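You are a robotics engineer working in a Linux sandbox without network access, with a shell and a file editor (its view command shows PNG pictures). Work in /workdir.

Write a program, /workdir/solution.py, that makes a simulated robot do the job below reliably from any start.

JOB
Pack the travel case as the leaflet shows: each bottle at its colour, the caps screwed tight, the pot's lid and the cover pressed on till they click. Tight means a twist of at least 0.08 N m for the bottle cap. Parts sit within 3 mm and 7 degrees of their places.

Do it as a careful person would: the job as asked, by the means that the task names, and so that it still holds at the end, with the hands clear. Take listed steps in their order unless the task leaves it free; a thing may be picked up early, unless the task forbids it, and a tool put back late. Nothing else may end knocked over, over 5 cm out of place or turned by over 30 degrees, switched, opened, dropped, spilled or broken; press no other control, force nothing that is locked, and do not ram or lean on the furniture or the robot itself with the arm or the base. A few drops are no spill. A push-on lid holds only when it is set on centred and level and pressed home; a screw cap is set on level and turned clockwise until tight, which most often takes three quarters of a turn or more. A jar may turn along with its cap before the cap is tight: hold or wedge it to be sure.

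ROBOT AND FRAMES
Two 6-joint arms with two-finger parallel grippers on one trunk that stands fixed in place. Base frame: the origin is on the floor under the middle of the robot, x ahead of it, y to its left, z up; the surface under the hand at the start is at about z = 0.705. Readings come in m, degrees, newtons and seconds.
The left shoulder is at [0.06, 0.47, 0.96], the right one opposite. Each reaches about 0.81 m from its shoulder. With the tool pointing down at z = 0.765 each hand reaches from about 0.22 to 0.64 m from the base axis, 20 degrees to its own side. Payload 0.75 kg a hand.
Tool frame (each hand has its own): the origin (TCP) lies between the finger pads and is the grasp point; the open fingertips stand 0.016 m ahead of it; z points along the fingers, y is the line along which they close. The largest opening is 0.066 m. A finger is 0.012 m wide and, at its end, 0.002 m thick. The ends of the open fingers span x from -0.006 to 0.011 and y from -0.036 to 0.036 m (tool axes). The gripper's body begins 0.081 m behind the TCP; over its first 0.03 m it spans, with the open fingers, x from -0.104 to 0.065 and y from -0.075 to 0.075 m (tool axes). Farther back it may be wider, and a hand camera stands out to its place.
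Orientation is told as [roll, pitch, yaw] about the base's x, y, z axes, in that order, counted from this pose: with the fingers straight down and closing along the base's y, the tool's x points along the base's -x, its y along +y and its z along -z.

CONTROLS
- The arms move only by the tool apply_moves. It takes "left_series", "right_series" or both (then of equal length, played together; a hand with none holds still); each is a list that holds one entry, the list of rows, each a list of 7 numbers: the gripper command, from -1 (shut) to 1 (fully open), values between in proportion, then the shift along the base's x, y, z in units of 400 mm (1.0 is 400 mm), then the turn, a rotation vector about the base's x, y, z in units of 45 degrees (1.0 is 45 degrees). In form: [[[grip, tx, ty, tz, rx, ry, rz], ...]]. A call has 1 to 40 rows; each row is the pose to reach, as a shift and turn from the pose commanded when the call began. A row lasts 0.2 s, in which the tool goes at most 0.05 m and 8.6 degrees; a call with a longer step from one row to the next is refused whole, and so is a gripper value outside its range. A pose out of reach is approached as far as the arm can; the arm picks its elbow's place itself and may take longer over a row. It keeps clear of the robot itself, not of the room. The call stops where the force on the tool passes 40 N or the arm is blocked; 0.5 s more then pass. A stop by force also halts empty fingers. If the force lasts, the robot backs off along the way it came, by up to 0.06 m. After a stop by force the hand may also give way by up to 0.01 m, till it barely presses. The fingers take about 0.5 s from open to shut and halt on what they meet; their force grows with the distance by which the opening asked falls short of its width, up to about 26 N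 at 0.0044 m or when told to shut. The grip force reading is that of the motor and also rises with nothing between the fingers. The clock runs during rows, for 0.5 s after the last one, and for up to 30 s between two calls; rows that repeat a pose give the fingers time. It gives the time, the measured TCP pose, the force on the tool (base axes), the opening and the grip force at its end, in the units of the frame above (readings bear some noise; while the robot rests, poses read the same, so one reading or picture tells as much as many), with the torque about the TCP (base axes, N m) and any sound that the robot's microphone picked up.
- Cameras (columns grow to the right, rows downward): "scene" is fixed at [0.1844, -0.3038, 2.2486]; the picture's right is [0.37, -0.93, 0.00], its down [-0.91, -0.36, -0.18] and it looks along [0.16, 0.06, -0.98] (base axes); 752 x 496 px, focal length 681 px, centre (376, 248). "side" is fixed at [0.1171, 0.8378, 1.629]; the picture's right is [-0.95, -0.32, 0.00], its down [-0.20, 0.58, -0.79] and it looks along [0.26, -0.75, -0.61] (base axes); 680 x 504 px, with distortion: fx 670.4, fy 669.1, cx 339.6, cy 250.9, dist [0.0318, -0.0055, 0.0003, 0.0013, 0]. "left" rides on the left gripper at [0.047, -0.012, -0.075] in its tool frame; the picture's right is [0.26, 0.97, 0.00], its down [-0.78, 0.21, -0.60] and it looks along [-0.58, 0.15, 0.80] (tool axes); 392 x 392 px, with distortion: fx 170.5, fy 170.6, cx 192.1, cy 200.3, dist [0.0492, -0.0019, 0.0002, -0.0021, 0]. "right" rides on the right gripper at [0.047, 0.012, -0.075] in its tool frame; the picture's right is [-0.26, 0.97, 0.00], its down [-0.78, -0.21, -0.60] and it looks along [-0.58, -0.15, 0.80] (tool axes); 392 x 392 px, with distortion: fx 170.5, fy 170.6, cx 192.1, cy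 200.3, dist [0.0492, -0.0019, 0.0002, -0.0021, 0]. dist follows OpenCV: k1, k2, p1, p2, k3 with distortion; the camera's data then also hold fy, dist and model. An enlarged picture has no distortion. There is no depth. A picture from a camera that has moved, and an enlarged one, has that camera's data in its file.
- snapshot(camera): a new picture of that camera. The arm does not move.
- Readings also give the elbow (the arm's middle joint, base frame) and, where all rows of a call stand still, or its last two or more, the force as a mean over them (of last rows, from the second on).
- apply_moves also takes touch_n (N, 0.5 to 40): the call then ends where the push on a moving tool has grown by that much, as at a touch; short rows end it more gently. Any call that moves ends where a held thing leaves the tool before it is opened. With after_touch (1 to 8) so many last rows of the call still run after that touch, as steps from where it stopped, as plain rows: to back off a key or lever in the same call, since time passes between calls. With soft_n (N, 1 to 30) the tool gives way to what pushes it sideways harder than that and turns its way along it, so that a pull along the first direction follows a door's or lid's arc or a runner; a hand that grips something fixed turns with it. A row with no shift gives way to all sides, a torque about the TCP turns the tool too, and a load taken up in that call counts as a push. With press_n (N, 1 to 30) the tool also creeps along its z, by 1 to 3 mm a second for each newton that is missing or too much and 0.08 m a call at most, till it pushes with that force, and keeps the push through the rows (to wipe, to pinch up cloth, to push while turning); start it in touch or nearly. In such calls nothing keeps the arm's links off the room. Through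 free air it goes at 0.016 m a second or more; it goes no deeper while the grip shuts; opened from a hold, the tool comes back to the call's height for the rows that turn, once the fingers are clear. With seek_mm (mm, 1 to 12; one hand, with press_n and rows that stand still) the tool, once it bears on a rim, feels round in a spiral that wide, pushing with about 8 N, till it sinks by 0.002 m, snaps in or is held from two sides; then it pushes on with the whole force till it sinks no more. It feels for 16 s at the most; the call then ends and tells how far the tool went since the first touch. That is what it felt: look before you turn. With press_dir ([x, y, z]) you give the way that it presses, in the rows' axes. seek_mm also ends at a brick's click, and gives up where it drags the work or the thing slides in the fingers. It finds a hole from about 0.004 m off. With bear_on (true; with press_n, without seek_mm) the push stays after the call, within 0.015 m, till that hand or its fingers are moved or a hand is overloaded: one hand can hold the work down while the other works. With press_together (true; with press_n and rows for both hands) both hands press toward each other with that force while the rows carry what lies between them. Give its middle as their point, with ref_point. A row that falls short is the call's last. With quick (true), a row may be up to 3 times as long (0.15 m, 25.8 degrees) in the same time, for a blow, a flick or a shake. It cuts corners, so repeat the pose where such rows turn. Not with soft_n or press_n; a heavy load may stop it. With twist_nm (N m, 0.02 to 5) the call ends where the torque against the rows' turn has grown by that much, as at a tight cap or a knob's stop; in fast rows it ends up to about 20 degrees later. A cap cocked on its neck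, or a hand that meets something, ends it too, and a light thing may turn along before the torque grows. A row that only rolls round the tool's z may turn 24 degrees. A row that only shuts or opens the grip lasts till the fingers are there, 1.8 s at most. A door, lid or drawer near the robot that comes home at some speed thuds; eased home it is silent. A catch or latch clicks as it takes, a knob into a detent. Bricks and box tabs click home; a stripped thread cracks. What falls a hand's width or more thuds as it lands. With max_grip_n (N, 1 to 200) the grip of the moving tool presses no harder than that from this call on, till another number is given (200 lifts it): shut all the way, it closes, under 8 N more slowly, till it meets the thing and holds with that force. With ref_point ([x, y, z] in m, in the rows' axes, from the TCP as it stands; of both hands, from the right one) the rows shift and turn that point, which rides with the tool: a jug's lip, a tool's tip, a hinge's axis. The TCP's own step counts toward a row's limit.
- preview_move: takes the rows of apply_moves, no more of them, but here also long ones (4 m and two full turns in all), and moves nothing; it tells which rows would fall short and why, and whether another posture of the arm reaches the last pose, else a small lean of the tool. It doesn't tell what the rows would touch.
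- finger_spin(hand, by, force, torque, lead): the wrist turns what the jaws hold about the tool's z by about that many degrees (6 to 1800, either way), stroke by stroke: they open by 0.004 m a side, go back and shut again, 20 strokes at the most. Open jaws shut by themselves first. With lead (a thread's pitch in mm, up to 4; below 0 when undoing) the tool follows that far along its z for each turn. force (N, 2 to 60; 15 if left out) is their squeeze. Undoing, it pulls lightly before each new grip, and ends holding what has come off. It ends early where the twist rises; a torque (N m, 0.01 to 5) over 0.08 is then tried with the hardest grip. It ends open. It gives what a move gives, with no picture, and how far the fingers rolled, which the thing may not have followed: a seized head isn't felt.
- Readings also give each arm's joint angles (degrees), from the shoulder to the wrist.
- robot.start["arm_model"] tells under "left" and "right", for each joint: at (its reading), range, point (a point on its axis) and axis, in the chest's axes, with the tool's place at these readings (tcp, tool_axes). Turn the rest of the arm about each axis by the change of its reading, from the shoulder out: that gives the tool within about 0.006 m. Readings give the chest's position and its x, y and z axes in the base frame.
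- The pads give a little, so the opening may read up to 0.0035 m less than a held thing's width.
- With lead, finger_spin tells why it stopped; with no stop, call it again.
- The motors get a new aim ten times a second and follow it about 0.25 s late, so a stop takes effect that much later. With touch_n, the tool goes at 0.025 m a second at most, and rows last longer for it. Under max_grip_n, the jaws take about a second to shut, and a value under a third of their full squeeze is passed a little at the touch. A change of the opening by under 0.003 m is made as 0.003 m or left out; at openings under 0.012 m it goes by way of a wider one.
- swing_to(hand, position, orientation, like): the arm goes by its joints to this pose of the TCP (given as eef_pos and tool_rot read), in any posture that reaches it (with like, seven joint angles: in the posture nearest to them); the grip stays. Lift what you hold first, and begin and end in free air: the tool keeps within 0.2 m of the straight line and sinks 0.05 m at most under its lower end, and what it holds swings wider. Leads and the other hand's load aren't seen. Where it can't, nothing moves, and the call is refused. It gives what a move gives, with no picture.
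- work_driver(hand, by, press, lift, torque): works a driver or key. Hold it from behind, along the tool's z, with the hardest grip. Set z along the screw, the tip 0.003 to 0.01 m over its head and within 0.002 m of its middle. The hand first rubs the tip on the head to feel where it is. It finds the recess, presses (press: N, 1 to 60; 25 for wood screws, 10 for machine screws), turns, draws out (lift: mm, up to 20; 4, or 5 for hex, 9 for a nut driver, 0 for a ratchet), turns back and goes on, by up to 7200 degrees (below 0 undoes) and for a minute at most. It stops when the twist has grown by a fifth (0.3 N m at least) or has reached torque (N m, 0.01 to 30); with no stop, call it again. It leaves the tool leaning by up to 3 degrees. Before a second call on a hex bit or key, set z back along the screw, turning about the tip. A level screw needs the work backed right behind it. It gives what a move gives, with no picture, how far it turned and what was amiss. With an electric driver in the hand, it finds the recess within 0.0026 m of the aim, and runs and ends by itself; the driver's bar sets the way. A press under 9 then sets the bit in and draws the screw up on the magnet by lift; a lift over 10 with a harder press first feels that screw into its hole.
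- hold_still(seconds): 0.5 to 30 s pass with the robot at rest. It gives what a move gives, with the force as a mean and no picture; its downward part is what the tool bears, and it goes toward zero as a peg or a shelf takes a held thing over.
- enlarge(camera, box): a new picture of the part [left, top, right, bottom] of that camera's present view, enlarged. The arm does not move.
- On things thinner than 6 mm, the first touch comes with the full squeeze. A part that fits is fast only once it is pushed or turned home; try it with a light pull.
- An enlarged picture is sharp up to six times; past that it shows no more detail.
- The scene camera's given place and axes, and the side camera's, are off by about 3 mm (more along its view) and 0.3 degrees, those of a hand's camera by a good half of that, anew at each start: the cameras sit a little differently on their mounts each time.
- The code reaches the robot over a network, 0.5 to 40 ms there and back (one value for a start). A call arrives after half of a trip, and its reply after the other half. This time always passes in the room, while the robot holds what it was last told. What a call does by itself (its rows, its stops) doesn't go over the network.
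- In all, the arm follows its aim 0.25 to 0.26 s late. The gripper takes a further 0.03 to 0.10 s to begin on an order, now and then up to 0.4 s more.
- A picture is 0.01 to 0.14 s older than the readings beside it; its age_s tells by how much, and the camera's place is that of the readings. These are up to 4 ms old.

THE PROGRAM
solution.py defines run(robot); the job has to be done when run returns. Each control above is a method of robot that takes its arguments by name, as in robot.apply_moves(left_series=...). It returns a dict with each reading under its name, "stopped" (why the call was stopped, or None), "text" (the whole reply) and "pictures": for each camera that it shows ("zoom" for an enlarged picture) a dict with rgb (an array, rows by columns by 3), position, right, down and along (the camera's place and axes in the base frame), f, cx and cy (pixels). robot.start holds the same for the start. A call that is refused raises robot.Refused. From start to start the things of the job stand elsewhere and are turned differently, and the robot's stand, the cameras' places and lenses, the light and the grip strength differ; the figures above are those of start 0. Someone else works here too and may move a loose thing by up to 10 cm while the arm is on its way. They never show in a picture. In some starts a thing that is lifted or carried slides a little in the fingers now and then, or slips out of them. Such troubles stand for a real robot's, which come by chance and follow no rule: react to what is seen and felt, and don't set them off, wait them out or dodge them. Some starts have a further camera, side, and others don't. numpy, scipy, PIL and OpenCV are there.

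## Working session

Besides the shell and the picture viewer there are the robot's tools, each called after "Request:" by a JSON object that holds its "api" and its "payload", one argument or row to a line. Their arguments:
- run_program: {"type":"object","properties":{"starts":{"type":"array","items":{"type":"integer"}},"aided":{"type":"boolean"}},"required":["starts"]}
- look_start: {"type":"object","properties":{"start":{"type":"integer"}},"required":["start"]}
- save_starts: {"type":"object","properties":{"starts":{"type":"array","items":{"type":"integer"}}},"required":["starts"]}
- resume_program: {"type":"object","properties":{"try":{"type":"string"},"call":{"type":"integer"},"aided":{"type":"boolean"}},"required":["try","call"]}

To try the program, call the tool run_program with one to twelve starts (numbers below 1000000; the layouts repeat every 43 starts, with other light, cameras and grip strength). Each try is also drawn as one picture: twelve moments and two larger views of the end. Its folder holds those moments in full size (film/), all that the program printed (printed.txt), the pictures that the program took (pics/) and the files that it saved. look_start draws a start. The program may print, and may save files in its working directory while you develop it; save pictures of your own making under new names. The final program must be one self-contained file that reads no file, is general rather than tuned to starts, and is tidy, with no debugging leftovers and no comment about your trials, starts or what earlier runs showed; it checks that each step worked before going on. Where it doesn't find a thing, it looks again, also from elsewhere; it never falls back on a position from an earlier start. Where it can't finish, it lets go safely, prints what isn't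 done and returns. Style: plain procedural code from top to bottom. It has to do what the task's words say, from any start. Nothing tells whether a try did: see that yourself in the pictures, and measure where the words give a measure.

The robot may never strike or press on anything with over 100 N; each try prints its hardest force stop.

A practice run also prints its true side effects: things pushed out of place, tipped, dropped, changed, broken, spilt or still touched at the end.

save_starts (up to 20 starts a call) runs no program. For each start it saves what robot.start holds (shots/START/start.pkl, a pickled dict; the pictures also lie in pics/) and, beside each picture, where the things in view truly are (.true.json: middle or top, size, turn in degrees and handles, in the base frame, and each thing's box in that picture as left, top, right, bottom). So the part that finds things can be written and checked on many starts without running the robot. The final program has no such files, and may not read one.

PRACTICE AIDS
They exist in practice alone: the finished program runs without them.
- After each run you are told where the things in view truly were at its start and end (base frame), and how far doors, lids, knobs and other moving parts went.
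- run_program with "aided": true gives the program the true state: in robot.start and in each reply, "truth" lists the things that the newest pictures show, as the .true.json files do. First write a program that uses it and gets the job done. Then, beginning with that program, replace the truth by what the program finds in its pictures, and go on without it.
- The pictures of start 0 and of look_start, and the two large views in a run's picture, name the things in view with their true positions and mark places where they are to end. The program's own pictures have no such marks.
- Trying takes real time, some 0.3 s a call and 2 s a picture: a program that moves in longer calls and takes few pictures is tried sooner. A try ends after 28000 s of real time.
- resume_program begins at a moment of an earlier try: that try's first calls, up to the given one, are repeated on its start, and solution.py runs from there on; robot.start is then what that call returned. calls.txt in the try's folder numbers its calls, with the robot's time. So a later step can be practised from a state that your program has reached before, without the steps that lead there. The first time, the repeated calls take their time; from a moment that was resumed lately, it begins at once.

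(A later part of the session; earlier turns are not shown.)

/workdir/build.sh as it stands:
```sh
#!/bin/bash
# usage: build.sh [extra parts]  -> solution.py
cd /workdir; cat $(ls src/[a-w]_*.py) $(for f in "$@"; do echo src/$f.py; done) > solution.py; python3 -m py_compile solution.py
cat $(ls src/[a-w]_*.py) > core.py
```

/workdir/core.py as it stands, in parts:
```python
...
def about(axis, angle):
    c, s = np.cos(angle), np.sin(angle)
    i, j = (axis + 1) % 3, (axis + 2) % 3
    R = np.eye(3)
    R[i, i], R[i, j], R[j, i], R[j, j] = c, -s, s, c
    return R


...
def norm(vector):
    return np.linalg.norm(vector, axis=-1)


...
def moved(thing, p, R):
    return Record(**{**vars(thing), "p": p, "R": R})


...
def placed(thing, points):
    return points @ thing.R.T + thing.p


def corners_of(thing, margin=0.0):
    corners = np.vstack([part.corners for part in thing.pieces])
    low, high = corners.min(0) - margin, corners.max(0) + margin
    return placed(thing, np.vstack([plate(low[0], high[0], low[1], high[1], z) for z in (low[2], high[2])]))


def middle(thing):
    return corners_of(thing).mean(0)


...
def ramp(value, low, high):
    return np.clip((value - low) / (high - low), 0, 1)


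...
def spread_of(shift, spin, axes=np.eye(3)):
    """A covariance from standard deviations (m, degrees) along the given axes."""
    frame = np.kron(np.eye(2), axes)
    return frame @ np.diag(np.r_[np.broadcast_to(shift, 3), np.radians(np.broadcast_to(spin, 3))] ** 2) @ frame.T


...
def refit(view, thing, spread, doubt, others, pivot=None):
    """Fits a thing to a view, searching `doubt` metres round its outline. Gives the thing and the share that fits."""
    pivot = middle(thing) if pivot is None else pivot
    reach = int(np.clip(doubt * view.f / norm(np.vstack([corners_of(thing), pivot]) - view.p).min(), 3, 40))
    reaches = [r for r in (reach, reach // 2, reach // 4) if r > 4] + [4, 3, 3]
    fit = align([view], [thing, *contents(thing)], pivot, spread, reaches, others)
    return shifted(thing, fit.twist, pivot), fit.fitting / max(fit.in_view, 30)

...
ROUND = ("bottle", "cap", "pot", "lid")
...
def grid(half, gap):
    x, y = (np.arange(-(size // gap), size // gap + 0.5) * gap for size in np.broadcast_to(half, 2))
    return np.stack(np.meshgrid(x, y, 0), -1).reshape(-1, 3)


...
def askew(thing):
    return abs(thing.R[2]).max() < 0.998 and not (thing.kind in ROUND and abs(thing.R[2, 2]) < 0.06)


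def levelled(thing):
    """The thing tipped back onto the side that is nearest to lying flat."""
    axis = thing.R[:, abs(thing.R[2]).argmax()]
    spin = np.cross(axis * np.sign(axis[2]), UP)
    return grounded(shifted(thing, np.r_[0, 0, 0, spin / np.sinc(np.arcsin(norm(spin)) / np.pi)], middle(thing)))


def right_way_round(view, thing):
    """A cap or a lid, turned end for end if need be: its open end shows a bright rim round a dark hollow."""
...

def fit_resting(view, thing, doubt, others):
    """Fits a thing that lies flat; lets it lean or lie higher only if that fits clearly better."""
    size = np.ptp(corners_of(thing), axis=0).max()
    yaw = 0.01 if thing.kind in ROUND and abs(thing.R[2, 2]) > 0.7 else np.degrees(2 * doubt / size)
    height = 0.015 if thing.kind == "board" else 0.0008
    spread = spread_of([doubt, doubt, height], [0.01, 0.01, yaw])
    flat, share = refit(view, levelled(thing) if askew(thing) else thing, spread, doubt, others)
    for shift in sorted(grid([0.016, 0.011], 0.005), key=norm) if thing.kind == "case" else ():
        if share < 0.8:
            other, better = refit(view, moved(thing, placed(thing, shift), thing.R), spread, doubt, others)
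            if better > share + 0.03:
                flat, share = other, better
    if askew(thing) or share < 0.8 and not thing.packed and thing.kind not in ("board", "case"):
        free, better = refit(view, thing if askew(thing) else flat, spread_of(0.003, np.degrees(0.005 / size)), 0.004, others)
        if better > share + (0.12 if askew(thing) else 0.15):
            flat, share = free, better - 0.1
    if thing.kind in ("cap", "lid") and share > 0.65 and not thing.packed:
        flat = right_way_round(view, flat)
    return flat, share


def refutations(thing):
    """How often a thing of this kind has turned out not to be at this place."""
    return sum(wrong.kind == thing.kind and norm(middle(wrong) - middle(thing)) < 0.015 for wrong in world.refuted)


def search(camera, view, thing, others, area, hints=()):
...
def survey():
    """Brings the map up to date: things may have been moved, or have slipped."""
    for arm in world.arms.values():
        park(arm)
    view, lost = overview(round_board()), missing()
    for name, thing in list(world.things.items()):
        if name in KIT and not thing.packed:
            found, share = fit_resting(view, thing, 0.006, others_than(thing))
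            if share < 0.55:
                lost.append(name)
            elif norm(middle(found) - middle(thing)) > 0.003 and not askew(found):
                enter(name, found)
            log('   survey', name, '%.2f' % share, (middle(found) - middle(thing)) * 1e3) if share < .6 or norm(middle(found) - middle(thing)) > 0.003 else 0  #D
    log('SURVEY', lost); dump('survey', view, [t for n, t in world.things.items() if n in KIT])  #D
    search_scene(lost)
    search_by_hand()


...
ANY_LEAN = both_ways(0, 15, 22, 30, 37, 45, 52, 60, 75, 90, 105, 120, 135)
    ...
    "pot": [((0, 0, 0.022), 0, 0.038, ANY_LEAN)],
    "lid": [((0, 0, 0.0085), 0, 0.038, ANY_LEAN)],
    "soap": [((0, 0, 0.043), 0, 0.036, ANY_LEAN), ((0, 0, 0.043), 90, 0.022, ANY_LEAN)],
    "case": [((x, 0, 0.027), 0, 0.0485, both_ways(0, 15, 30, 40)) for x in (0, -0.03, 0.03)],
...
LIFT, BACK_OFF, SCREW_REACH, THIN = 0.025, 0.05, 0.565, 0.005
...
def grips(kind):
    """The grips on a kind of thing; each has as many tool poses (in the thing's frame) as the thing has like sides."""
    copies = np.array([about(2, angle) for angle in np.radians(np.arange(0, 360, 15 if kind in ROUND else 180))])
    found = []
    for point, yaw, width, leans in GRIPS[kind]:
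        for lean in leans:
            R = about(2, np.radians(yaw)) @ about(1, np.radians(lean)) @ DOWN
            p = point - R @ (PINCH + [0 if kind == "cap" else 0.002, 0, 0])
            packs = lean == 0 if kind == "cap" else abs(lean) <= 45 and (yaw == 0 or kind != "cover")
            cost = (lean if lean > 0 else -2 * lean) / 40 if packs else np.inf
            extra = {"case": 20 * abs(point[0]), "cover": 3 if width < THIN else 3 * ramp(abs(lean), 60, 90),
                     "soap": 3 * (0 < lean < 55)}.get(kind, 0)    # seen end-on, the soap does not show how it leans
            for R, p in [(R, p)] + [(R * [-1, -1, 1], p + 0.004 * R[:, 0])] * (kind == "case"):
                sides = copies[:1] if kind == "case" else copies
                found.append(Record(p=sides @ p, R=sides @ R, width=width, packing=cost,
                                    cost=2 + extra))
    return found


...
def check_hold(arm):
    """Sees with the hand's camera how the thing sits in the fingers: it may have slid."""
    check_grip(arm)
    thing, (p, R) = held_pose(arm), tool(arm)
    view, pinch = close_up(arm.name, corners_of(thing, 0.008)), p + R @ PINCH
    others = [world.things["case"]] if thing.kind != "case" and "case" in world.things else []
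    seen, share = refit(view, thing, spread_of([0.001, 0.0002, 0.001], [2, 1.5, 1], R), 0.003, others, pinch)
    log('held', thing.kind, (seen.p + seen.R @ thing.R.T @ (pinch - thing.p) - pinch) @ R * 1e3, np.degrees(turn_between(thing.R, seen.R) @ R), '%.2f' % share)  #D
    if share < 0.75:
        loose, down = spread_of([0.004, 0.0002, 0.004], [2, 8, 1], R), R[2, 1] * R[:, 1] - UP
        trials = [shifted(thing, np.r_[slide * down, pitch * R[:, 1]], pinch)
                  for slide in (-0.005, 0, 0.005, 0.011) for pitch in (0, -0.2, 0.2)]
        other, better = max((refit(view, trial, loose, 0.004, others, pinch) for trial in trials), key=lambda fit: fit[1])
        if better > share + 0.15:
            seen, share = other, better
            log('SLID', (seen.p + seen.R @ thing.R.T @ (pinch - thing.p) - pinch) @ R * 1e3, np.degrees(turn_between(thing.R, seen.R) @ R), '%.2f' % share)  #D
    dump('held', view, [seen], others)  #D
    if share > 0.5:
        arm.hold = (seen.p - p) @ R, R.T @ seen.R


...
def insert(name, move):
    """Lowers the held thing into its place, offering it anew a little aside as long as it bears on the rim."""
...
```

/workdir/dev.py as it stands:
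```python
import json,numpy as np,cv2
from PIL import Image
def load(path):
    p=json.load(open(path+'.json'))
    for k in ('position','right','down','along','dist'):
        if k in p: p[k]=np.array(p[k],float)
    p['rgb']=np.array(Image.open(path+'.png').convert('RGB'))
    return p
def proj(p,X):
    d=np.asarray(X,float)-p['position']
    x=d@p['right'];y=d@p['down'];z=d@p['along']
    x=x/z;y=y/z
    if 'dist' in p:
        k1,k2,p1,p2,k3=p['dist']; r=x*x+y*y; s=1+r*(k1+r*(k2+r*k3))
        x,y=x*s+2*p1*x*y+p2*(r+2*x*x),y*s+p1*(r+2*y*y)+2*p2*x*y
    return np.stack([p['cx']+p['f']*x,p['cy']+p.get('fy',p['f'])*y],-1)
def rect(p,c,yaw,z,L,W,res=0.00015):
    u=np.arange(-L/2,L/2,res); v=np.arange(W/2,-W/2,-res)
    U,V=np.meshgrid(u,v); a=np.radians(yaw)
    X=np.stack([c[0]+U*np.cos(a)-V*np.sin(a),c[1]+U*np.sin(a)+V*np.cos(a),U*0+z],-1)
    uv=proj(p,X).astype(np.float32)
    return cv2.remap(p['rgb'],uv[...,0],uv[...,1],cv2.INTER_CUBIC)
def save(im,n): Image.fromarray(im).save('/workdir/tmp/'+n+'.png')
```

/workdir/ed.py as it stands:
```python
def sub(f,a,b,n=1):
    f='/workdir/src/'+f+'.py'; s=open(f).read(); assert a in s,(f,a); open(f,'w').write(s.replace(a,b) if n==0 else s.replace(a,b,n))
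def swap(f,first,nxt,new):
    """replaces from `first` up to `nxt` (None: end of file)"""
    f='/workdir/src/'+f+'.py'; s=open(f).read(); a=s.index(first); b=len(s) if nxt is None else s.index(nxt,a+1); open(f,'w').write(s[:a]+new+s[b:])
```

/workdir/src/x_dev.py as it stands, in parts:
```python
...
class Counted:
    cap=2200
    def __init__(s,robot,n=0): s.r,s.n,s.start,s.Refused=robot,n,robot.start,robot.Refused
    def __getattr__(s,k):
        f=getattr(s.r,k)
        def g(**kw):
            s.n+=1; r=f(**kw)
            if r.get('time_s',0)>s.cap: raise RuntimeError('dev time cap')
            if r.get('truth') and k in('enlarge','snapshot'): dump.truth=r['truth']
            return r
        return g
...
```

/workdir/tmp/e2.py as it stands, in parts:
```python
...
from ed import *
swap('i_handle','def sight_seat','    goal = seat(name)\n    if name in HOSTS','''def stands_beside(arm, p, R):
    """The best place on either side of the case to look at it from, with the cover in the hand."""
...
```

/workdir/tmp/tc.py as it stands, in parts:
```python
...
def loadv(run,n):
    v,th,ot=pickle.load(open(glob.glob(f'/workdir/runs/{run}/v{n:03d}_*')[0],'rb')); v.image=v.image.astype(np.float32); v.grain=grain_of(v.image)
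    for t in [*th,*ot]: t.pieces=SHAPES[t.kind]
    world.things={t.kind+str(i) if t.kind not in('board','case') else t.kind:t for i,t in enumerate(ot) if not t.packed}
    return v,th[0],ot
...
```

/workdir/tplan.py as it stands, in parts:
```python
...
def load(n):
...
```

View /workdir/tmp/a.png

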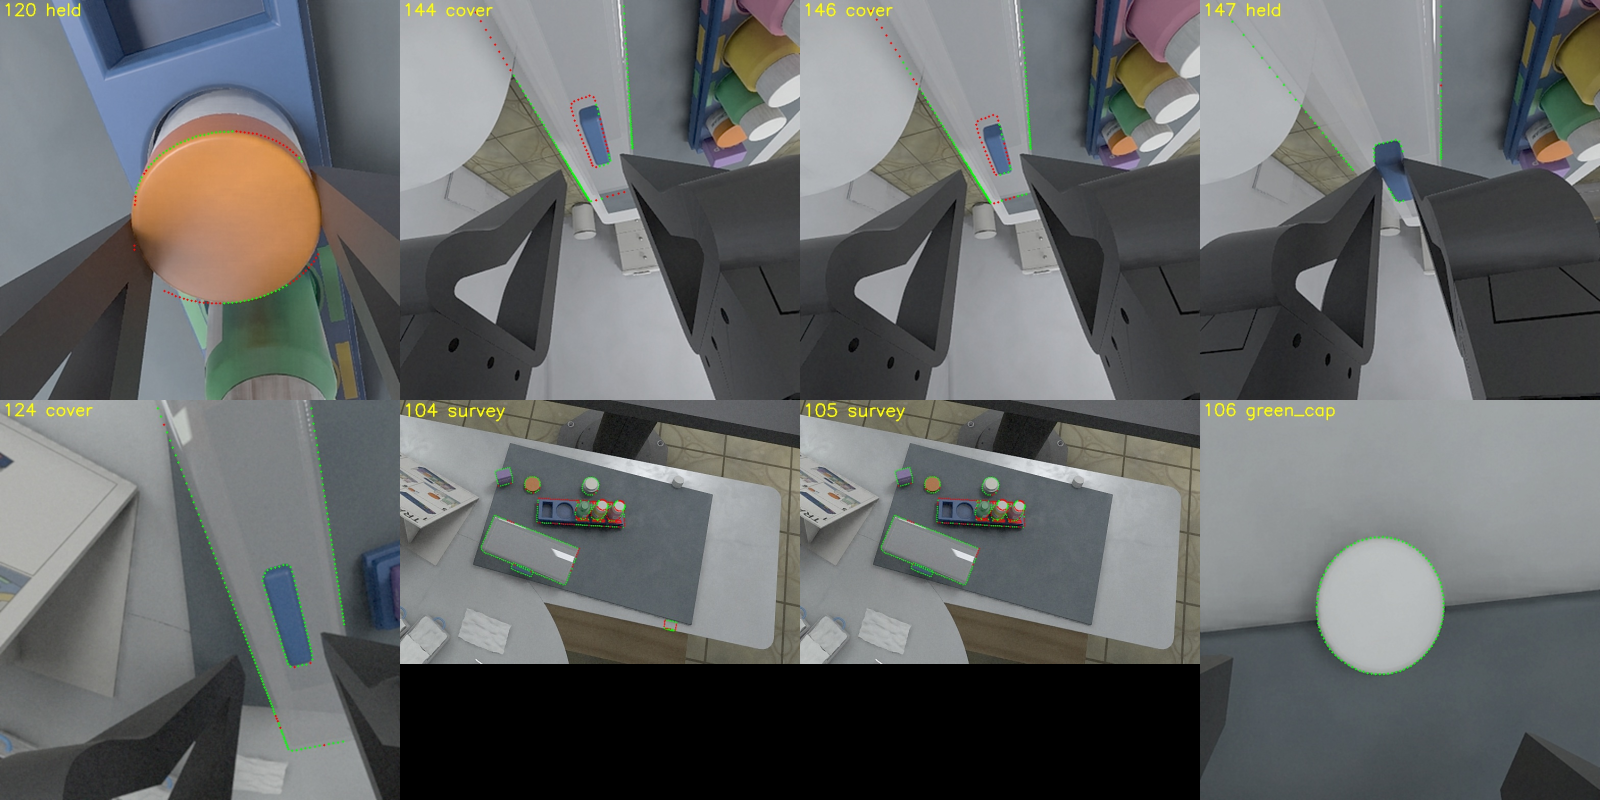

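```bash
cd /workdir; mkdir -p bak/c11 && cp src/*.py bak/c11/; cat dv.py; cat tmp/tc.py | head -30; cat > tmp/t66.py <<'E'
import sys; sys.path.insert(0,'/workdir')
import pickle,glob,time
from dv import *
def lv(run,n):
    v,th,ot=pickle.load(open(glob.glob(f'/workdir/runs/{run}/v{n:03d}_*')[0],'rb')); v.image=v.image.astype(np.float32); return v,th,ot
st=pickle.load(open('/workdir/runs/034_start66/state_1044.pkl','rb')); vars(world).update(st)
for n,s in ((144,1044),(146,1054)):
    st=pickle.load(open(f'/workdir/runs/034_start66/state_{s}.pkl','rb')); t=st['things']['cover']
    v,th,ot=lv('034_start66',n)
    sp=spread_of([.007,.007,.0008],[.01,.01,np.degrees(.014/.208)])
    for dx in (-.024,-.016,-.008,0,.008,.016,.024):
      out=[]
      for dy in (-.006,0,.006):
        t0=time.time(); f,sh=refit(v,moved(t,placed(t,np.array([dx,dy,0])),t.R),sp,.007,ot); out.append('%s %.2f'%((middle(f)*1e3).round(1),sh))
      print(n,dx,*out,'%.2fs'%(time.time()-t0))
E
OMP_NUM_THREADS=1 python3 tmp/t66.py
```

```text
"""development helpers"""
import pickle,json,glob,numpy as np,cv2,time,sys
import core as S
from core import *
from dev import save
np.set_printoptions(precision=2,suppress=True,linewidth=190)
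S.DEBUG='-v' in sys.argv; S.log=lambda *a: S.DEBUG and print(*a); S.dump=S.state=S.save_state=lambda *a:None
class Fake:
    def __init__(s,start): s.start=start
def start(n): return pickle.load(open(f'/workdir/shots/{n}/start.pkl','rb'))
def truth(n):
    T={}
    for f in sorted(glob.glob(f'/workdir/shots/{n}/pics/000_*.true.json')):
        for t in json.load(open(f))['things']: T[t['name'],tuple(t['centre'])]=t
    return list(T.values())
KINDS={'travel case':('case','blue',.015),'pink travel bottle':('bottle','pink',.039),'yellow travel bottle':('bottle','yellow',.039),'green travel bottle':('bottle','green',.039),
 'travel cream pot':('pot','white',.018),'guest soap':('soap','purple',.028),'bottle cap':('cap','white',.009),'pot lid':('lid','orange',.0065),'clear case cover':('cover','clear',.048),'travel kit board':('board','dark',-.003),'travel case leaflet':('leaflet','white',.133)}
def true_things(T,upright_only=False):
    out=[]
    for t in T:
        if t['name'] not in KINDS: continue
        k,c,h=KINDS[t['name']]; R=about(2,np.radians(t['yaw']))
        if t['tilt']>60:
            if upright_only: continue
            R=R@about(0,np.pi/2)
        out.append(new_thing(k,c,np.array(t['centre'])-R[:,2]*h,R))
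    return out
def draw(view,things,k=2,gamma=0.6,edges=0,others=()):
    im=cv2.resize((255*(view.image/255)**gamma).astype(np.uint8),None,fx=k,fy=k,interpolation=cv2.INTER_CUBIC)
    for t in things:
        for corners,col in outlines(t):
            P,N=contour(view,corners); ok=in_sight(view,P,[] if t.kind=='finger' else [b for b in [*things,*others,*view.fingers] if b is not t and b.kind not in('board','case')])
            if not ok.any(): continue
            P,N=P[ok],N[ok]; uv=project(view,P); off=find_edges(view,P,N,col,edges) if edges else np.zeros(len(P))
            for u,o in zip(uv,off): cv2.circle(im,tuple(((u+.5)*k-.5).round().astype(int)),1 if k>1 else 0,(0,255,0) if abs(o)<1.2 else (255,0,0),-1)
    return im
def tile(ims,n):
    ims=list(ims); ims+=[ims[0]*0]*(-len(ims)%n)
    return np.vstack([np.hstack(ims[i:i+n]) for i in range(0,len(ims),n)])

class Off:
    """offline robot: serves enlarged scene pictures from a 4x mosaic"""
    def __init__(s,n):
        s.start,s.m=pickle.load(open(f'/workdir/runs/021_start{n}/mosaic.pkl','rb')); s.n=0; s.big={}; world.scene_shift=np.zeros(3)
        for cam,(pic,tiles) in s.m.items():
            v=view_from(pic); H,W=v.image.shape[:2]; big=cv2.resize(v.image,None,fx=4,fy=4,interpolation=cv2.INTER_CUBIC)
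            for t in tiles:
                u=view_from(t); K=np.array([[u.f,0,u.centre[0]],[0,u.f,u.centre[1]],[0,0,1]]); K2=np.array([[4*v.f,0,4*v.centre[0]+1.5],[0,4*v.f,4*v.centre[1]+1.5],[0,0,1]])
                Hm=K2@v.R.T@u.R@np.linalg.inv(K); im=cv2.warpPerspective(u.image,Hm,(4*W,4*H),flags=cv2.INTER_CUBIC); m=cv2.warpPerspective(np.ones(u.image.shape[:2],np.float32),Hm,(4*W,4*H))
                m=cv2.erode(m,np.ones((5,5)))>.99; big[m]=im[m]
            s.big[cam]=big.clip(0,255),v
    def snapshot(s,camera): return {'pictures':{camera:s.m[camera][0]}}
    def enlarge(s,camera,box):
        s.n+=1; p=s.m[camera][0]; big,v=s.big[camera]; H,W=v.image.shape[:2]; k=min(4,W/(box[2]-box[0]))
        im=big[4*box[1]:4*box[3],4*box[0]:4*box[2]]; w,h=round(im.shape[1]*k/4),round(im.shape[0]*k/4); k=w/(box[2]-box[0]); im=cv2.resize(im,None,fx=k/4,fy=k/4,interpolation=cv2.INTER_AREA); c=(v.centre+.5-box[:2])*k
        return {'pictures':{'zoom':dict(rgb=im,f=v.f*k,cx=c[0],cy=c[1],**{k:p[k] for k in('position','right','down','along')})}}
import sys; sys.path.insert(0,'/workdir')
from dv import *
def loadv(run,n):
    v,th,ot=pickle.load(open(glob.glob(f'/workdir/runs/{run}/v{n:03d}_*')[0],'rb')); v.image=v.image.astype(np.float32); v.grain=grain_of(v.image)
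    for t in [*th,*ot]: t.pieces=SHAPES[t.kind]
    world.things={t.kind+str(i) if t.kind not in('board','case') else t.kind:t for i,t in enumerate(ot) if not t.packed}
    return v,th[0],ot
if __name__=='__main__':
  ims=[]
  for run,n in (('026_start53',140),('026_start71',107)):
    v,t,ot=loadv(run,n); print(v.f,norm(v.p-middle(t)),v.image.shape)
    for sp,d in ((spread_of([.005,.005,.0008],[.01,.01,2.7]),.005),(spread_of([.005,.005,.003],[1.5,1.5,2.7]),.005),(spread_of([.005,.005,.003],[1.5,1.5,2.7]),.01)):
        f,s=refit(v,t,sp,d,ot); print(round(s,2),(middle(f)-middle(t))*1e3,np.degrees(turn_between(t.R,f.R)))
        ims.append(cv2.resize(draw(v,[f],2,edges=3,others=ot),(520,520),interpolation=cv2.INTER_AREA))
  cv2.imwrite('/workdir/tmp/a.png',tile(ims,3)[...,::-1])
144 -0.024 [ 575.8 -107.3  756.7] 1.00 [580.1 -90.6 761.8] 0.47 [580.1 -65.5 762.6] 0.42 0.02s
144 -0.016 [ 575.8 -107.3  756.7] 1.00 [ 579.5 -101.2  761.6] 0.36 [ 579.7 -101.4  761.8] 0.42 0.02s
144 -0.008 [ 576.4 -108.6  758. ] 0.49 [ 578.8 -112.1  759.9] 0.42 [ 578.9 -112.8  760.4] 0.41 0.02s
144 0 [ 576.2 -109.1  758.3] 0.47 [ 578.9 -113.5  760.5] 0.41 [ 578.9 -113.5  760.6] 0.41 0.03s
144 0.008 [ 576.  -109.4  758.4] 0.45 [ 579.1 -115.1  761.3] 0.38 [ 579.  -114.6  761.1] 0.39 0.02s
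144 0.016 [ 575.7 -110.   758.7] 0.40 [ 578.9 -116.2  761.4] 0.40 [ 579.  -116.5  761.5] 0.39 0.02s
144 0.024 [ 575.8 -107.6  756.9] 1.00 [ 578.9 -116.7  761.5] 0.38 [ 578.8 -116.6  761.4] 0.42 0.02s
146 -0.024 [ 575.8 -108.7  758.1] 0.53 [ 578.4 -112.9  760.2] 0.43 [ 578.3 -114.6  760.9] 0.42 0.02s
146 -0.016 [ 575.7 -108.8  758.2] 0.53 [ 578.3 -115.2  761.1] 0.44 [ 578.  -116.8  762. ] 0.47 0.02s
146 -0.008 [ 575.7 -109.   758.3] 0.51 [ 578.  -118.6  762.6] 0.48 [ 578.  -118.   762.3] 0.46 0.02s
146 0 [ 575.7 -109.1  758.5] 0.53 [ 577.7 -121.3  763.8] 0.51 [ 577.8 -120.7  763.5] 0.51 0.02s
146 0.008 [ 575.7 -109.3  758.6] 0.51 [ 577.7 -122.6  764.2] 0.57 [ 577.7 -121.8  763.9] 0.54 0.02s
146 0.016 [ 575.7 -109.5  758.6] 0.52 [ 577.6 -122.6  764.2] 0.58 [ 577.7 -122.5  764.2] 0.59 0.02s
146 0.024 [ 576.5 -158.5  759.7] 0.36 [ 577.2 -163.5  764.7] 0.47 [ 577.3 -163.9  765. ] 0.48 0.02s
```

```bash
cd /workdir; cat > tmp/t66.py <<'E'
import sys; sys.path.insert(0,'/workdir/tmp')
from tc import *
for n,s in ((144,1044),(146,1054)):
    st=pickle.load(open(f'/workdir/runs/034_start66/state_{s}.pkl','rb')); t=st['things']['cover']
    v,th,ot=loadv('034_start66',n)
    for h in (.0008,.002):
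      sp=spread_of([.007,.007,h],[.01,.01,np.degrees(.014/.208)])
      for doubt in (.007,.003):
        res=[]
        for sh in [np.array([x,y,z]) for x in (0,-.008,.008,-.016,.016) for y in (0,-.004,.004) for z in (0,-.003,.003)]:
            f,s=refit(v,moved(t,placed(t,sh),t.R),sp,doubt,ot); res.append((round(s,2),sh*1e3))
        print(n,h,doubt,'first',res[0][0],'good',sum(r[0]>.85 for r in res),len(res),[r[1].tolist() for r in res if r[0]>.85][:6])
E
OMP_NUM_THREADS=1 python3 tmp/t66.py; grep -h "^look cover" runs/03[1-4]*/log.txt | awk '{print $NF}' | sort -n | tr '\n' ' '
```

```text
144 0.0008 0.007 first 0.41 good 2 45 [[-16.0, -4.0, -3.0], [16.0, -4.0, -3.0]]
144 0.0008 0.003 first 1.0 good 25 45 [[0.0, 0.0, 0.0], [0.0, 0.0, -3.0], [0.0, 0.0, 3.0], [0.0, -4.0, 0.0], [0.0, -4.0, -3.0], [0.0, -4.0, 3.0]]
144 0.002 0.007 first 0.66 good 1 45 [[-16.0, -4.0, -3.0]]
144 0.002 0.003 first 1.0 good 23 45 [[0.0, 0.0, 0.0], [0.0, 0.0, -3.0], [0.0, 0.0, 3.0], [0.0, -4.0, 0.0], [0.0, -4.0, 3.0], [-8.0, 0.0, 0.0]]
146 0.0008 0.007 first 0.51 good 0 45 []
146 0.0008 0.003 first 1.0 good 18 45 [[0.0, 0.0, 0.0], [0.0, 0.0, -3.0], [0.0, -4.0, 0.0], [0.0, -4.0, -3.0], [0.0, -4.0, 3.0], [-8.0, 0.0, 0.0]]
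146 0.002 0.007 first 0.76 good 0 45 []
146 0.002 0.003 first 1.0 good 19 45 [[0.0, 0.0, 0.0], [0.0, 0.0, -3.0], [0.0, -4.0, 0.0], [0.0, -4.0, -3.0], [0.0, -4.0, 3.0], [-8.0, 0.0, 0.0]]
0.56 0.58 0.65 0.67 0.73 0.81 0.81 0.82 0.83 0.83 0.83 0.84 0.85 0.87 0.88 0.88 0.89 0.89 0.90 0.90 0.90 0.90 0.90 0.91 0.91 0.91 0.91 0.91 0.91 0.92 0.92 0.92 0.93 0.93 0.94 0.94 0.94 0.95 0.95 0.95 0.95 0.95 0.95 0.95 0.96 0.96 0.96 0.97 0.97 0.97 0.97 0.97 0.97 0.97 0.97 0.97 0.97 0.98 0.98 0.98 0.98 0.98 0.98 0.99 0.99 0.99 1.00 1.00 1.00 1.00 1.00 1.00 
```

```bash
cd /workdir; cat > tmp/e1.py <<'E'
import sys; sys.path.insert(0,'/workdir')
from ed import *
swap('g_find','def fit_resting','def refutations','''def fit_resting(view, thing, doubt, others):
    """Fits a thing that lies flat; lets it lean or lie higher only if that fits clearly better."""
    size = np.ptp(corners_of(thing), axis=0).max()
    yaw = 0.01 if thing.kind in ROUND and abs(thing.R[2, 2]) > 0.7 else np.degrees(2 * doubt / size)
    height = 0.015 if thing.kind == "board" else 0.0008
    spread, start = spread_of([doubt, doubt, height], [0.01, 0.01, yaw]), levelled(thing) if askew(thing) else thing
    flat, share = refit(view, start, spread, doubt, others)
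    # Long parallel edges can lead a fit astray: it is begun anew from places close by.
    extent, reach, least = {"case": ([0.016, 0.011], doubt, 0), "cover": ([0.016, 0.006], 0.003, 0.8)}.get(
        thing.kind, (0, 0.002, 0.8))
    for shift in sorted(grid(extent, 0.005), key=norm):
        if share < 0.8:
            other, better = refit(view, moved(start, placed(start, shift * [1, 1, 0]), start.R), spread, reach, others)
            if better > max(share + 0.03, least):
                flat, share = other, better
    if askew(thing) or share < 0.8 and not thing.packed and thing.kind not in ("board", "case"):
        loose = spread_of(0.003, np.degrees(0.005 / size))
        free, better = refit(view, thing if askew(thing) else flat, loose, 0.004, others)
        if better > share + (0.12 if askew(thing) else 0.15):
            flat, share = free, better - 0.1
    if thing.kind in ("cap", "lid") and share > 0.65 and not thing.packed:
        flat = right_way_round(view, flat)
    return flat, share


''')
sub('g_find','placed(start, shift * [1, 1, 0])','start.p + about(2, np.arctan2(*start.R[1::-1, 0])) @ shift')
sub('g_find','''            if share < 0.55:
                lost.append(name)
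            elif norm(middle(found) - middle(thing)) > 0.003 and not askew(found):
''','''            changed = norm(middle(found) - middle(thing)) > 0.003 or found.R[:, 2] @ thing.R[:, 2] < 0
            if share < 0.55:
                lost.append(name)
            elif changed and not askew(found):
''')
sub('h_plan','''    "lid": [((0, 0, 0.0085), 0, 0.038, ANY_LEAN)],
''','''    "lid": [((0, 0, 0.0085), 0, 0.038, [lean for lean in ANY_LEAN if abs(lean) <= 90]),
            ((0, 0, 0.0045), 0, 0.038, [lean for lean in ANY_LEAN if abs(lean) > 90])],
''')
sub('h_plan','''            extra = {"case": 20 * abs(point[0]), "cover": 3 if width < THIN else 3 * ramp(abs(lean), 60, 90),
                     "soap": 3 * (0 < lean < 55)}.get(kind, 0)    # seen end-on, the soap does not show how it leans
''','''            end_on = 3 * (0 < lean < 55)    # a long thing that the camera sees end-on does not show how it leans
            extra = {"case": 20 * abs(point[0]), "cover": 3 if width < THIN else 3 * ramp(abs(lean), 60, 90),
                     "bottle": end_on, "soap": end_on}.get(kind, 0)
''')
sub('h_plan','''                found.append(Record(p=sides @ p, R=sides @ R, width=width, packing=cost,
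                                    cost=2 + extra))''','''                found.append(Record(p=sides @ p, R=sides @ R, width=width, packing=cost, cost=2 + extra))''')
sub('i_handle','        if better > share + 0.15:\n','        if better > max(share + 0.15, 0.7):\n')
E
python3 tmp/e1.py; ./build.sh x_dev; cat mock.py | head -70; cat tmp/ms.py
```

```text
"""kinematic dry run: ideal arms, no vision"""
from tplan import *
import traceback
def play(arm,commands,pace=0.04,rest=0,**o):
    arm.q=arm.goal.copy(); arm.command=commands[-1]
    if arm.opening>0: arm.width=arm.opening
    elif not arm.held: arm.width=play.w-.0015
    if abs(arm.push).max()>0: world.heard+='snap'
    world.reading[arm.name+'_moment']=[0,0,.2]
    return not o.get("twist_nm")
S.log=lambda *a:(a[0]=='stands' and OUT.append(str([s[1] for s in a[1]])),S.DEBUG and print(*a)); S.play=play; S.regain_track=lambda arm:None; S.look_at=lambda arm,name,doubt:(world.things[name],1); S.check_hold=lambda arm:None
S.survey=lambda *a:[park(a) for a in world.arms.values()]; S.search_by_hand=lambda:None
_take=S.take
def take(name,m): play.w=m.width; OUT.append(name[:2]+name.split()[-1][0]*(' ' in name)+':'+m.arm.name[0]+('%.0f'%(m.width*1e3) if name=='cover' else '')); _take(name,m)
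_w=S.winding_way
def ww(*a):
    t=time.time(); w=_w(*a); OUT.append("RRT%.0fs"%(time.time()-t)); return w
S.winding_way=ww
S.take=take; Fake.Refused=KeyboardInterrupt
def pr(*a):
    e=sys.exc_info()[1]; OUT.append('!'+str(e)+' @'+'/'.join(f.name for f in traceback.extract_tb(e.__traceback__)[1:]))
    if sum(o[0]=='!' for o in OUT)>2: raise StopIteration
S.print=pr
if __name__=='__main__':
  for n in map(int,[a for a in sys.argv[1:] if a!='-v']):
    T=load(n); OUT=[]; t0=time.time()
    try:
        S.STEPS=[[k for k in names if k in T] for names in STEPS]; work()
        if to_do(sum(S.STEPS,[])): OUT.append('FAIL')
    except StopIteration: pass
    print(n,'%.0fs'%(time.time()-t0),' '.join(OUT),flush=True)
import sys; sys.path.insert(0,'/workdir')
from mock import *
import mock
S.log=lambda *a:(a[0]=='PLAN' and a[1] in KEY and mock.OUT.append('<%s %s>'%(a[2],[(w[0],ANY_LEAN[w[1]%25] if a[1]=='soap' else w[1],*w[2:]) for w in a[3]])))
KEY=sys.argv[1]
for n in map(int,sys.argv[2:]):
    T=load(n); mock.OUT=[]
    try:
        S.STEPS=[[k for k in names if k in T] for names in STEPS[:-1]]; work()
    except StopIteration: pass
    print(n,' '.join(o for o in mock.OUT if o[0] in '<!').replace("'",'').replace(', ',','),flush=True)
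```

```bash
cd /workdir; sed -i "s/if a\[1\]=='soap'/if a[1] in('soap','bottle')/" tmp/ms.py; export OMP_NUM_THREADS=1; (python3 tmp/ms.py bottle $(seq 0 14) > tmp/m1.txt 2>&1 &  python3 tmp/ms.py bottle $(seq 15 29) > tmp/m2.txt 2>&1; wait); cat tmp/m1.txt tmp/m2.txt | cut -c1-220
```

```text
0 <5.5 [(l,-22,44,-5)]> <7.7 [(l,-37,45,-9)]> <6.8 [(r,-30,47,-12)]>
1 <7.4 [(l,-45,40,2)]> <4.9 [(l,-15,40,-2)]> <9.3 [(l,-60,29,5),(r,0,40,-6)]> <4.0 [(r,0,40,-6)]>
2 <8.1 [(l,-15,29,5),(r,0,40,-17)]> <4.0 [(r,0,40,-17)]> <5.6 [(r,-22,41,-14)]> <5.5 [(r,-22,42,-10)]>
3 <4.9 [(l,-15,40,-5)]> <5.9 [(l,-22,42,-8)]> <7.7 [(l,-37,45,-10)]>
4 <5.5 [(l,-22,41,-6)]> <6.4 [(l,-30,43,-9)]> <8.1 [(r,-45,46,-11)]>
5 <4.0 [(l,0,41,13)]> <4.0 [(l,0,41,9)]> <4.0 [(l,0,41,6)]>
6 <5.4 [(r,-22,36,-11)]> <4.9 [(r,-15,36,-14)]> <4.3 [(r,0,36,-18)]>
7 <9.8 [(l,-75,39,19),(l,0,39,1)]> <4.0 [(l,0,39,1)]> <4.9 [(l,-15,40,-2)]> <5.4 [(l,-22,42,-6)]>
8 <6.8 [(l,-37,38,-14)]> <5.5 [(r,-22,42,-14)]> <4.9 [(r,-15,46,-14)]>
9 <8.3 [(l,-15,42,-3),(r,0,49,-14)]> <4.1 [(r,0,49,-14)]> <6.8 [(r,-37,46,-13)]> <7.9 [(l,-37,42,-12)]>
10 <10.9 [(l,-75,43,18),(l,0,37,-2)]> <4.2 [(l,0,37,-2)]> <4.9 [(l,-15,39,-4)]> <10.1 [(l,-52,33,7),(r,-15,42,-7)]> <4.9 [(r,-15,42,-7)]>
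11 <4.0 [(l,0,34,-1)]> <4.9 [(l,-15,37,-2)]> <5.0 [(l,-15,41,-3)]>
12 <4.9 [(l,-15,37,-2)]> <4.9 [(l,-15,39,-5)]> <5.7 [(l,-22,40,-9)]>
13 <6.8 [(l,-37,45,-10)]> <8.3 [(l,-22,38,-9),(r,0,46,-14)]> <4.0 [(r,0,46,-14)]> <8.3 [(l,-22,38,-9),(r,0,48,-17)]> <4.0 [(r,0,48,-17)]>
14 <4.0 [(l,0,40,2)]> <4.9 [(l,-15,40,-2)]> <5.4 [(l,-22,40,-6)]>
15 <4.0 [(l,0,40,11)]> <4.9 [(l,-15,40,7)]> <4.0 [(l,0,40,3)]>
16 <4.0 [(l,0,39,5)]> <4.0 [(l,0,39,1)]> <4.9 [(l,-15,39,-3)]>
17 <4.6 [(l,0,34,-2)]> <4.9 [(l,-15,38,-3)]> <5.2 [(l,-15,41,-3)]>
18 <4.9 [(l,-15,40,2)]> <4.9 [(l,-15,40,-2)]> <5.4 [(l,-22,40,-6)]>
19 <4.9 [(l,-15,42,-4)]> <6.0 [(l,-30,42,-7)]> <8.0 [(l,0,34,-1),(r,0,43,-11)]> <4.0 [(r,0,43,-11)]>
20 <9.3 [(l,-22,48,-1),(r,-15,48,-15)]> <5.0 [(r,-15,48,-15)]> <9.1 [(l,-45,44,-13)]> <10.5 [(l,-60,48,-1),(r,-15,40,-12)]> <5.0 [(r,-15,40,-12)]>
21 <4.9 [(l,-15,39,-4)]> <5.4 [(l,-22,40,-7)]> <9.7 [(l,-45,35,-15),(r,0,42,-11)]> <4.0 [(r,0,42,-11)]>
22 <4.0 [(l,0,36,5)]> <4.0 [(l,0,40,5)]> <4.0 [(l,0,44,5)]>
23 <8.1 [(l,-15,34,-6),(r,0,47,-13)]> <4.0 [(r,0,47,-13)]> <6.9 [(l,-37,46,-10)]> <5.8 [(l,-22,45,-6)]>
24 <4.3 [(l,0,39,2)]> <4.9 [(l,-15,40,-2)]> <5.4 [(l,-22,40,-6)]>
25 <9.9 [(l,-75,55,19),(l,0,50,13)]> <4.0 [(l,0,50,13)]> <4.9 [(l,-15,47,10)]> <4.0 [(l,0,45,7)]>
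26 <10.4 [(l,-75,42,4),(r,-15,36,-9)]> <4.9 [(r,-15,36,-9)]> <4.9 [(r,-15,36,-13)]> <4.0 [(r,0,36,-17)]>
27 <4.5 [(l,0,38,5)]> <4.9 [(l,-15,39,1)]> <9.3 [(l,-52,29,-16),(r,0,39,-2)]> <4.0 [(r,0,39,-2)]>
28 <9.4 [(l,-75,44,24),(l,0,41,11)]> <4.0 [(l,0,41,11)]> <4.0 [(l,0,41,7)]> <4.0 [(l,0,41,3)]>
29 <5.1 [(l,-15,39,-4)]> <5.4 [(l,-22,39,-7)]> <6.5 [(l,-30,40,-11)]>
```

```bash
cd /workdir; sed -i 's/cap=2200/cap=2700/' src/x_dev.py; ./build.sh x_dev; export OMP_NUM_THREADS=1; (python3 mock.py $(seq 0 2 28) > tmp/m1.txt 2>&1 &  python3 mock.py $(seq 1 2 29) > tmp/m2.txt 2>&1; wait); cat tmp/m1.txt tmp/m2.txt | cut -c1-200; grep -c truth solution.py
```

```text
0 21s ca:r pib:l yeb:l grb:r pic:r yec:r grc:l grc:r po:r li:r so:r ca:r co:r2 co:r50 co:r14 [-4.5, -4.5]
2 12s pib:l pib:r yeb:r grb:r pic:r yec:r grc:l grc:r po:r li:r so:r co:r14 [-4.4, -5.4]
4 15s ca:r pib:l yeb:l grb:r pic:r yec:r grc:l grc:r po:r li:r so:r co:r50 RRT1s co:r14 [-4.5, inf]
6 16s pib:r yeb:r grb:r pic:r yec:l yec:r grc:r po:r li:r so:r so:r co:r50 co:r14 [-4.2, -5.8]
8 13s pib:l yeb:r grb:r pic:r yec:r grc:r po:r li:r so:r co:r2 co:r50 RRT1s co:r14 [-4.1, inf]
10 26s ca:r pib:l pib:l yeb:l grb:l grb:r pic:l yec:l yec:r yec:r grc:r RRT1s grc:r po:r li:r so:r co:r2 co:l50 co:l14 [-4.6, 2.4]
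12 20s ca:r pib:l yeb:l grb:l pic:r yec:l yec:r grc:l grc:r po:r li:r so:r RRT1s co:r2 co:l50 co:r14 [-5.0, inf]
14 18s ca:r pib:l yeb:l grb:l pic:l yec:r grc:l grc:r po:r li:r so:r co:r2 co:r50 co:r14 [-2.5, -5.8]
16 16s ca:r pib:l yeb:l grb:l pic:l yec:l grc:l grc:r po:r li:r so:r co:r2 co:r50 co:r14 [-2.0, -5.8]
18 18s ca:r pib:l yeb:l grb:l pic:l yec:l yec:r grc:l grc:r po:r li:r so:r co:r50 co:r14 [-2.5, -5.8]
20 15s pib:l pib:r yeb:l grb:l grb:r pic:r yec:l yec:r grc:l grc:r po:r li:r so:r co:r50 co:r14 [-3.6, -1.3]
22 14s ca:l pib:l yeb:l grb:l pic:l yec:l grc:l po:r po:l li:r so:l co:r50 co:l14 [-5.0, -4.1]
24 16s ca:r pib:l yeb:l grb:l pic:l yec:l yec:r grc:l grc:r po:r li:r so:r co:r50 co:r14 [-4.5, inf]
26 10s pib:l pib:r yeb:r grb:r pic:r yec:r grc:r po:r li:r so:r co:r50 co:r14 [-4.1, -5.8]
28 21s pib:l pib:l yeb:l grb:l pic:l yec:l grc:l grc:l po:r li:r so:r ca:l co:l2 co:l50 co:l14 [-4.5, 3.2]
1 19s ca:r pib:l yeb:l grb:l grb:r pic:l yec:l yec:r grc:l grc:r po:r li:r so:r co:r50 co:r14 [-2.5, -5.8]
3 17s ca:r pib:l yeb:l grb:l pic:r yec:l yec:r grc:l grc:r po:r li:r so:r co:r50 co:l14 [-3.6, inf]
5 9s pib:l yeb:l grb:l pic:l yec:l grc:l po:l li:r so:r co:r14 [-4.6, 2.0]
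7 22s ca:r pib:l pib:l yeb:l grb:l pic:l yec:l yec:r grc:l grc:r po:r li:r so:l so:r co:r50 co:r14 [-4.3, inf]
9 17s pib:l pib:r yeb:r grb:l pic:r yec:r grc:l grc:r po:r li:r so:r co:r2 co:r50 co:r14 [-2.8, -5.8]
11 18s pib:l yeb:l grb:l pic:l yec:l grc:l grc:r po:r li:r so:l so:r co:r2 co:r50 co:r14 [inf, -5.8]
13 18s ca:r pib:l yeb:l yeb:r grb:l grb:r pic:l pic:r yec:l yec:r grc:l grc:r po:r li:r so:r co:r50 co:r14 [-4.3, inf]
15 13s ca:r pib:l yeb:l grb:l pic:l yec:l grc:l po:r li:r so:r co:r2 co:r50 co:r14 [-4.2, inf]
17 22s ca:r pib:l yeb:l grb:l pic:l yec:l grc:l grc:r grc:r po:r li:r so:r co:r50 co:r14 [inf, -5.4]
19 22s ca:r pib:l yeb:l grb:l grb:r pic:l pic:r yec:l yec:r grc:l grc:r po:r li:r so:r co:r2 co:l50 co:r14 [-5.0, -2.3]
21 18s ca:r pib:l yeb:l grb:l grb:r pic:r yec:l yec:r grc:l grc:r po:r li:r so:r so:r co:r14 RRT1s [-4.4, inf]
23 20s ca:r pib:l pib:r yeb:l grb:l pic:l pic:r yec:l yec:r grc:l grc:r po:r li:r so:l co:r14 [inf, 2.0]
25 12s ca:r pib:l pib:l yeb:l grb:l pic:l yec:l grc:l po:r li:r so:r so:l co:r14 [-4.6, 2.1]
27 19s ca:r pib:l yeb:l grb:l grb:r pic:r pic:l yec:l grc:l grc:r po:r li:r so:r co:r50 co:r14 [-4.5, inf]
29 14s ca:r pib:l yeb:l grb:l pic:r yec:r grc:l grc:r po:r li:r so:r co:r2 co:l50 co:r14 [-5.0, -3.9]
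2
```

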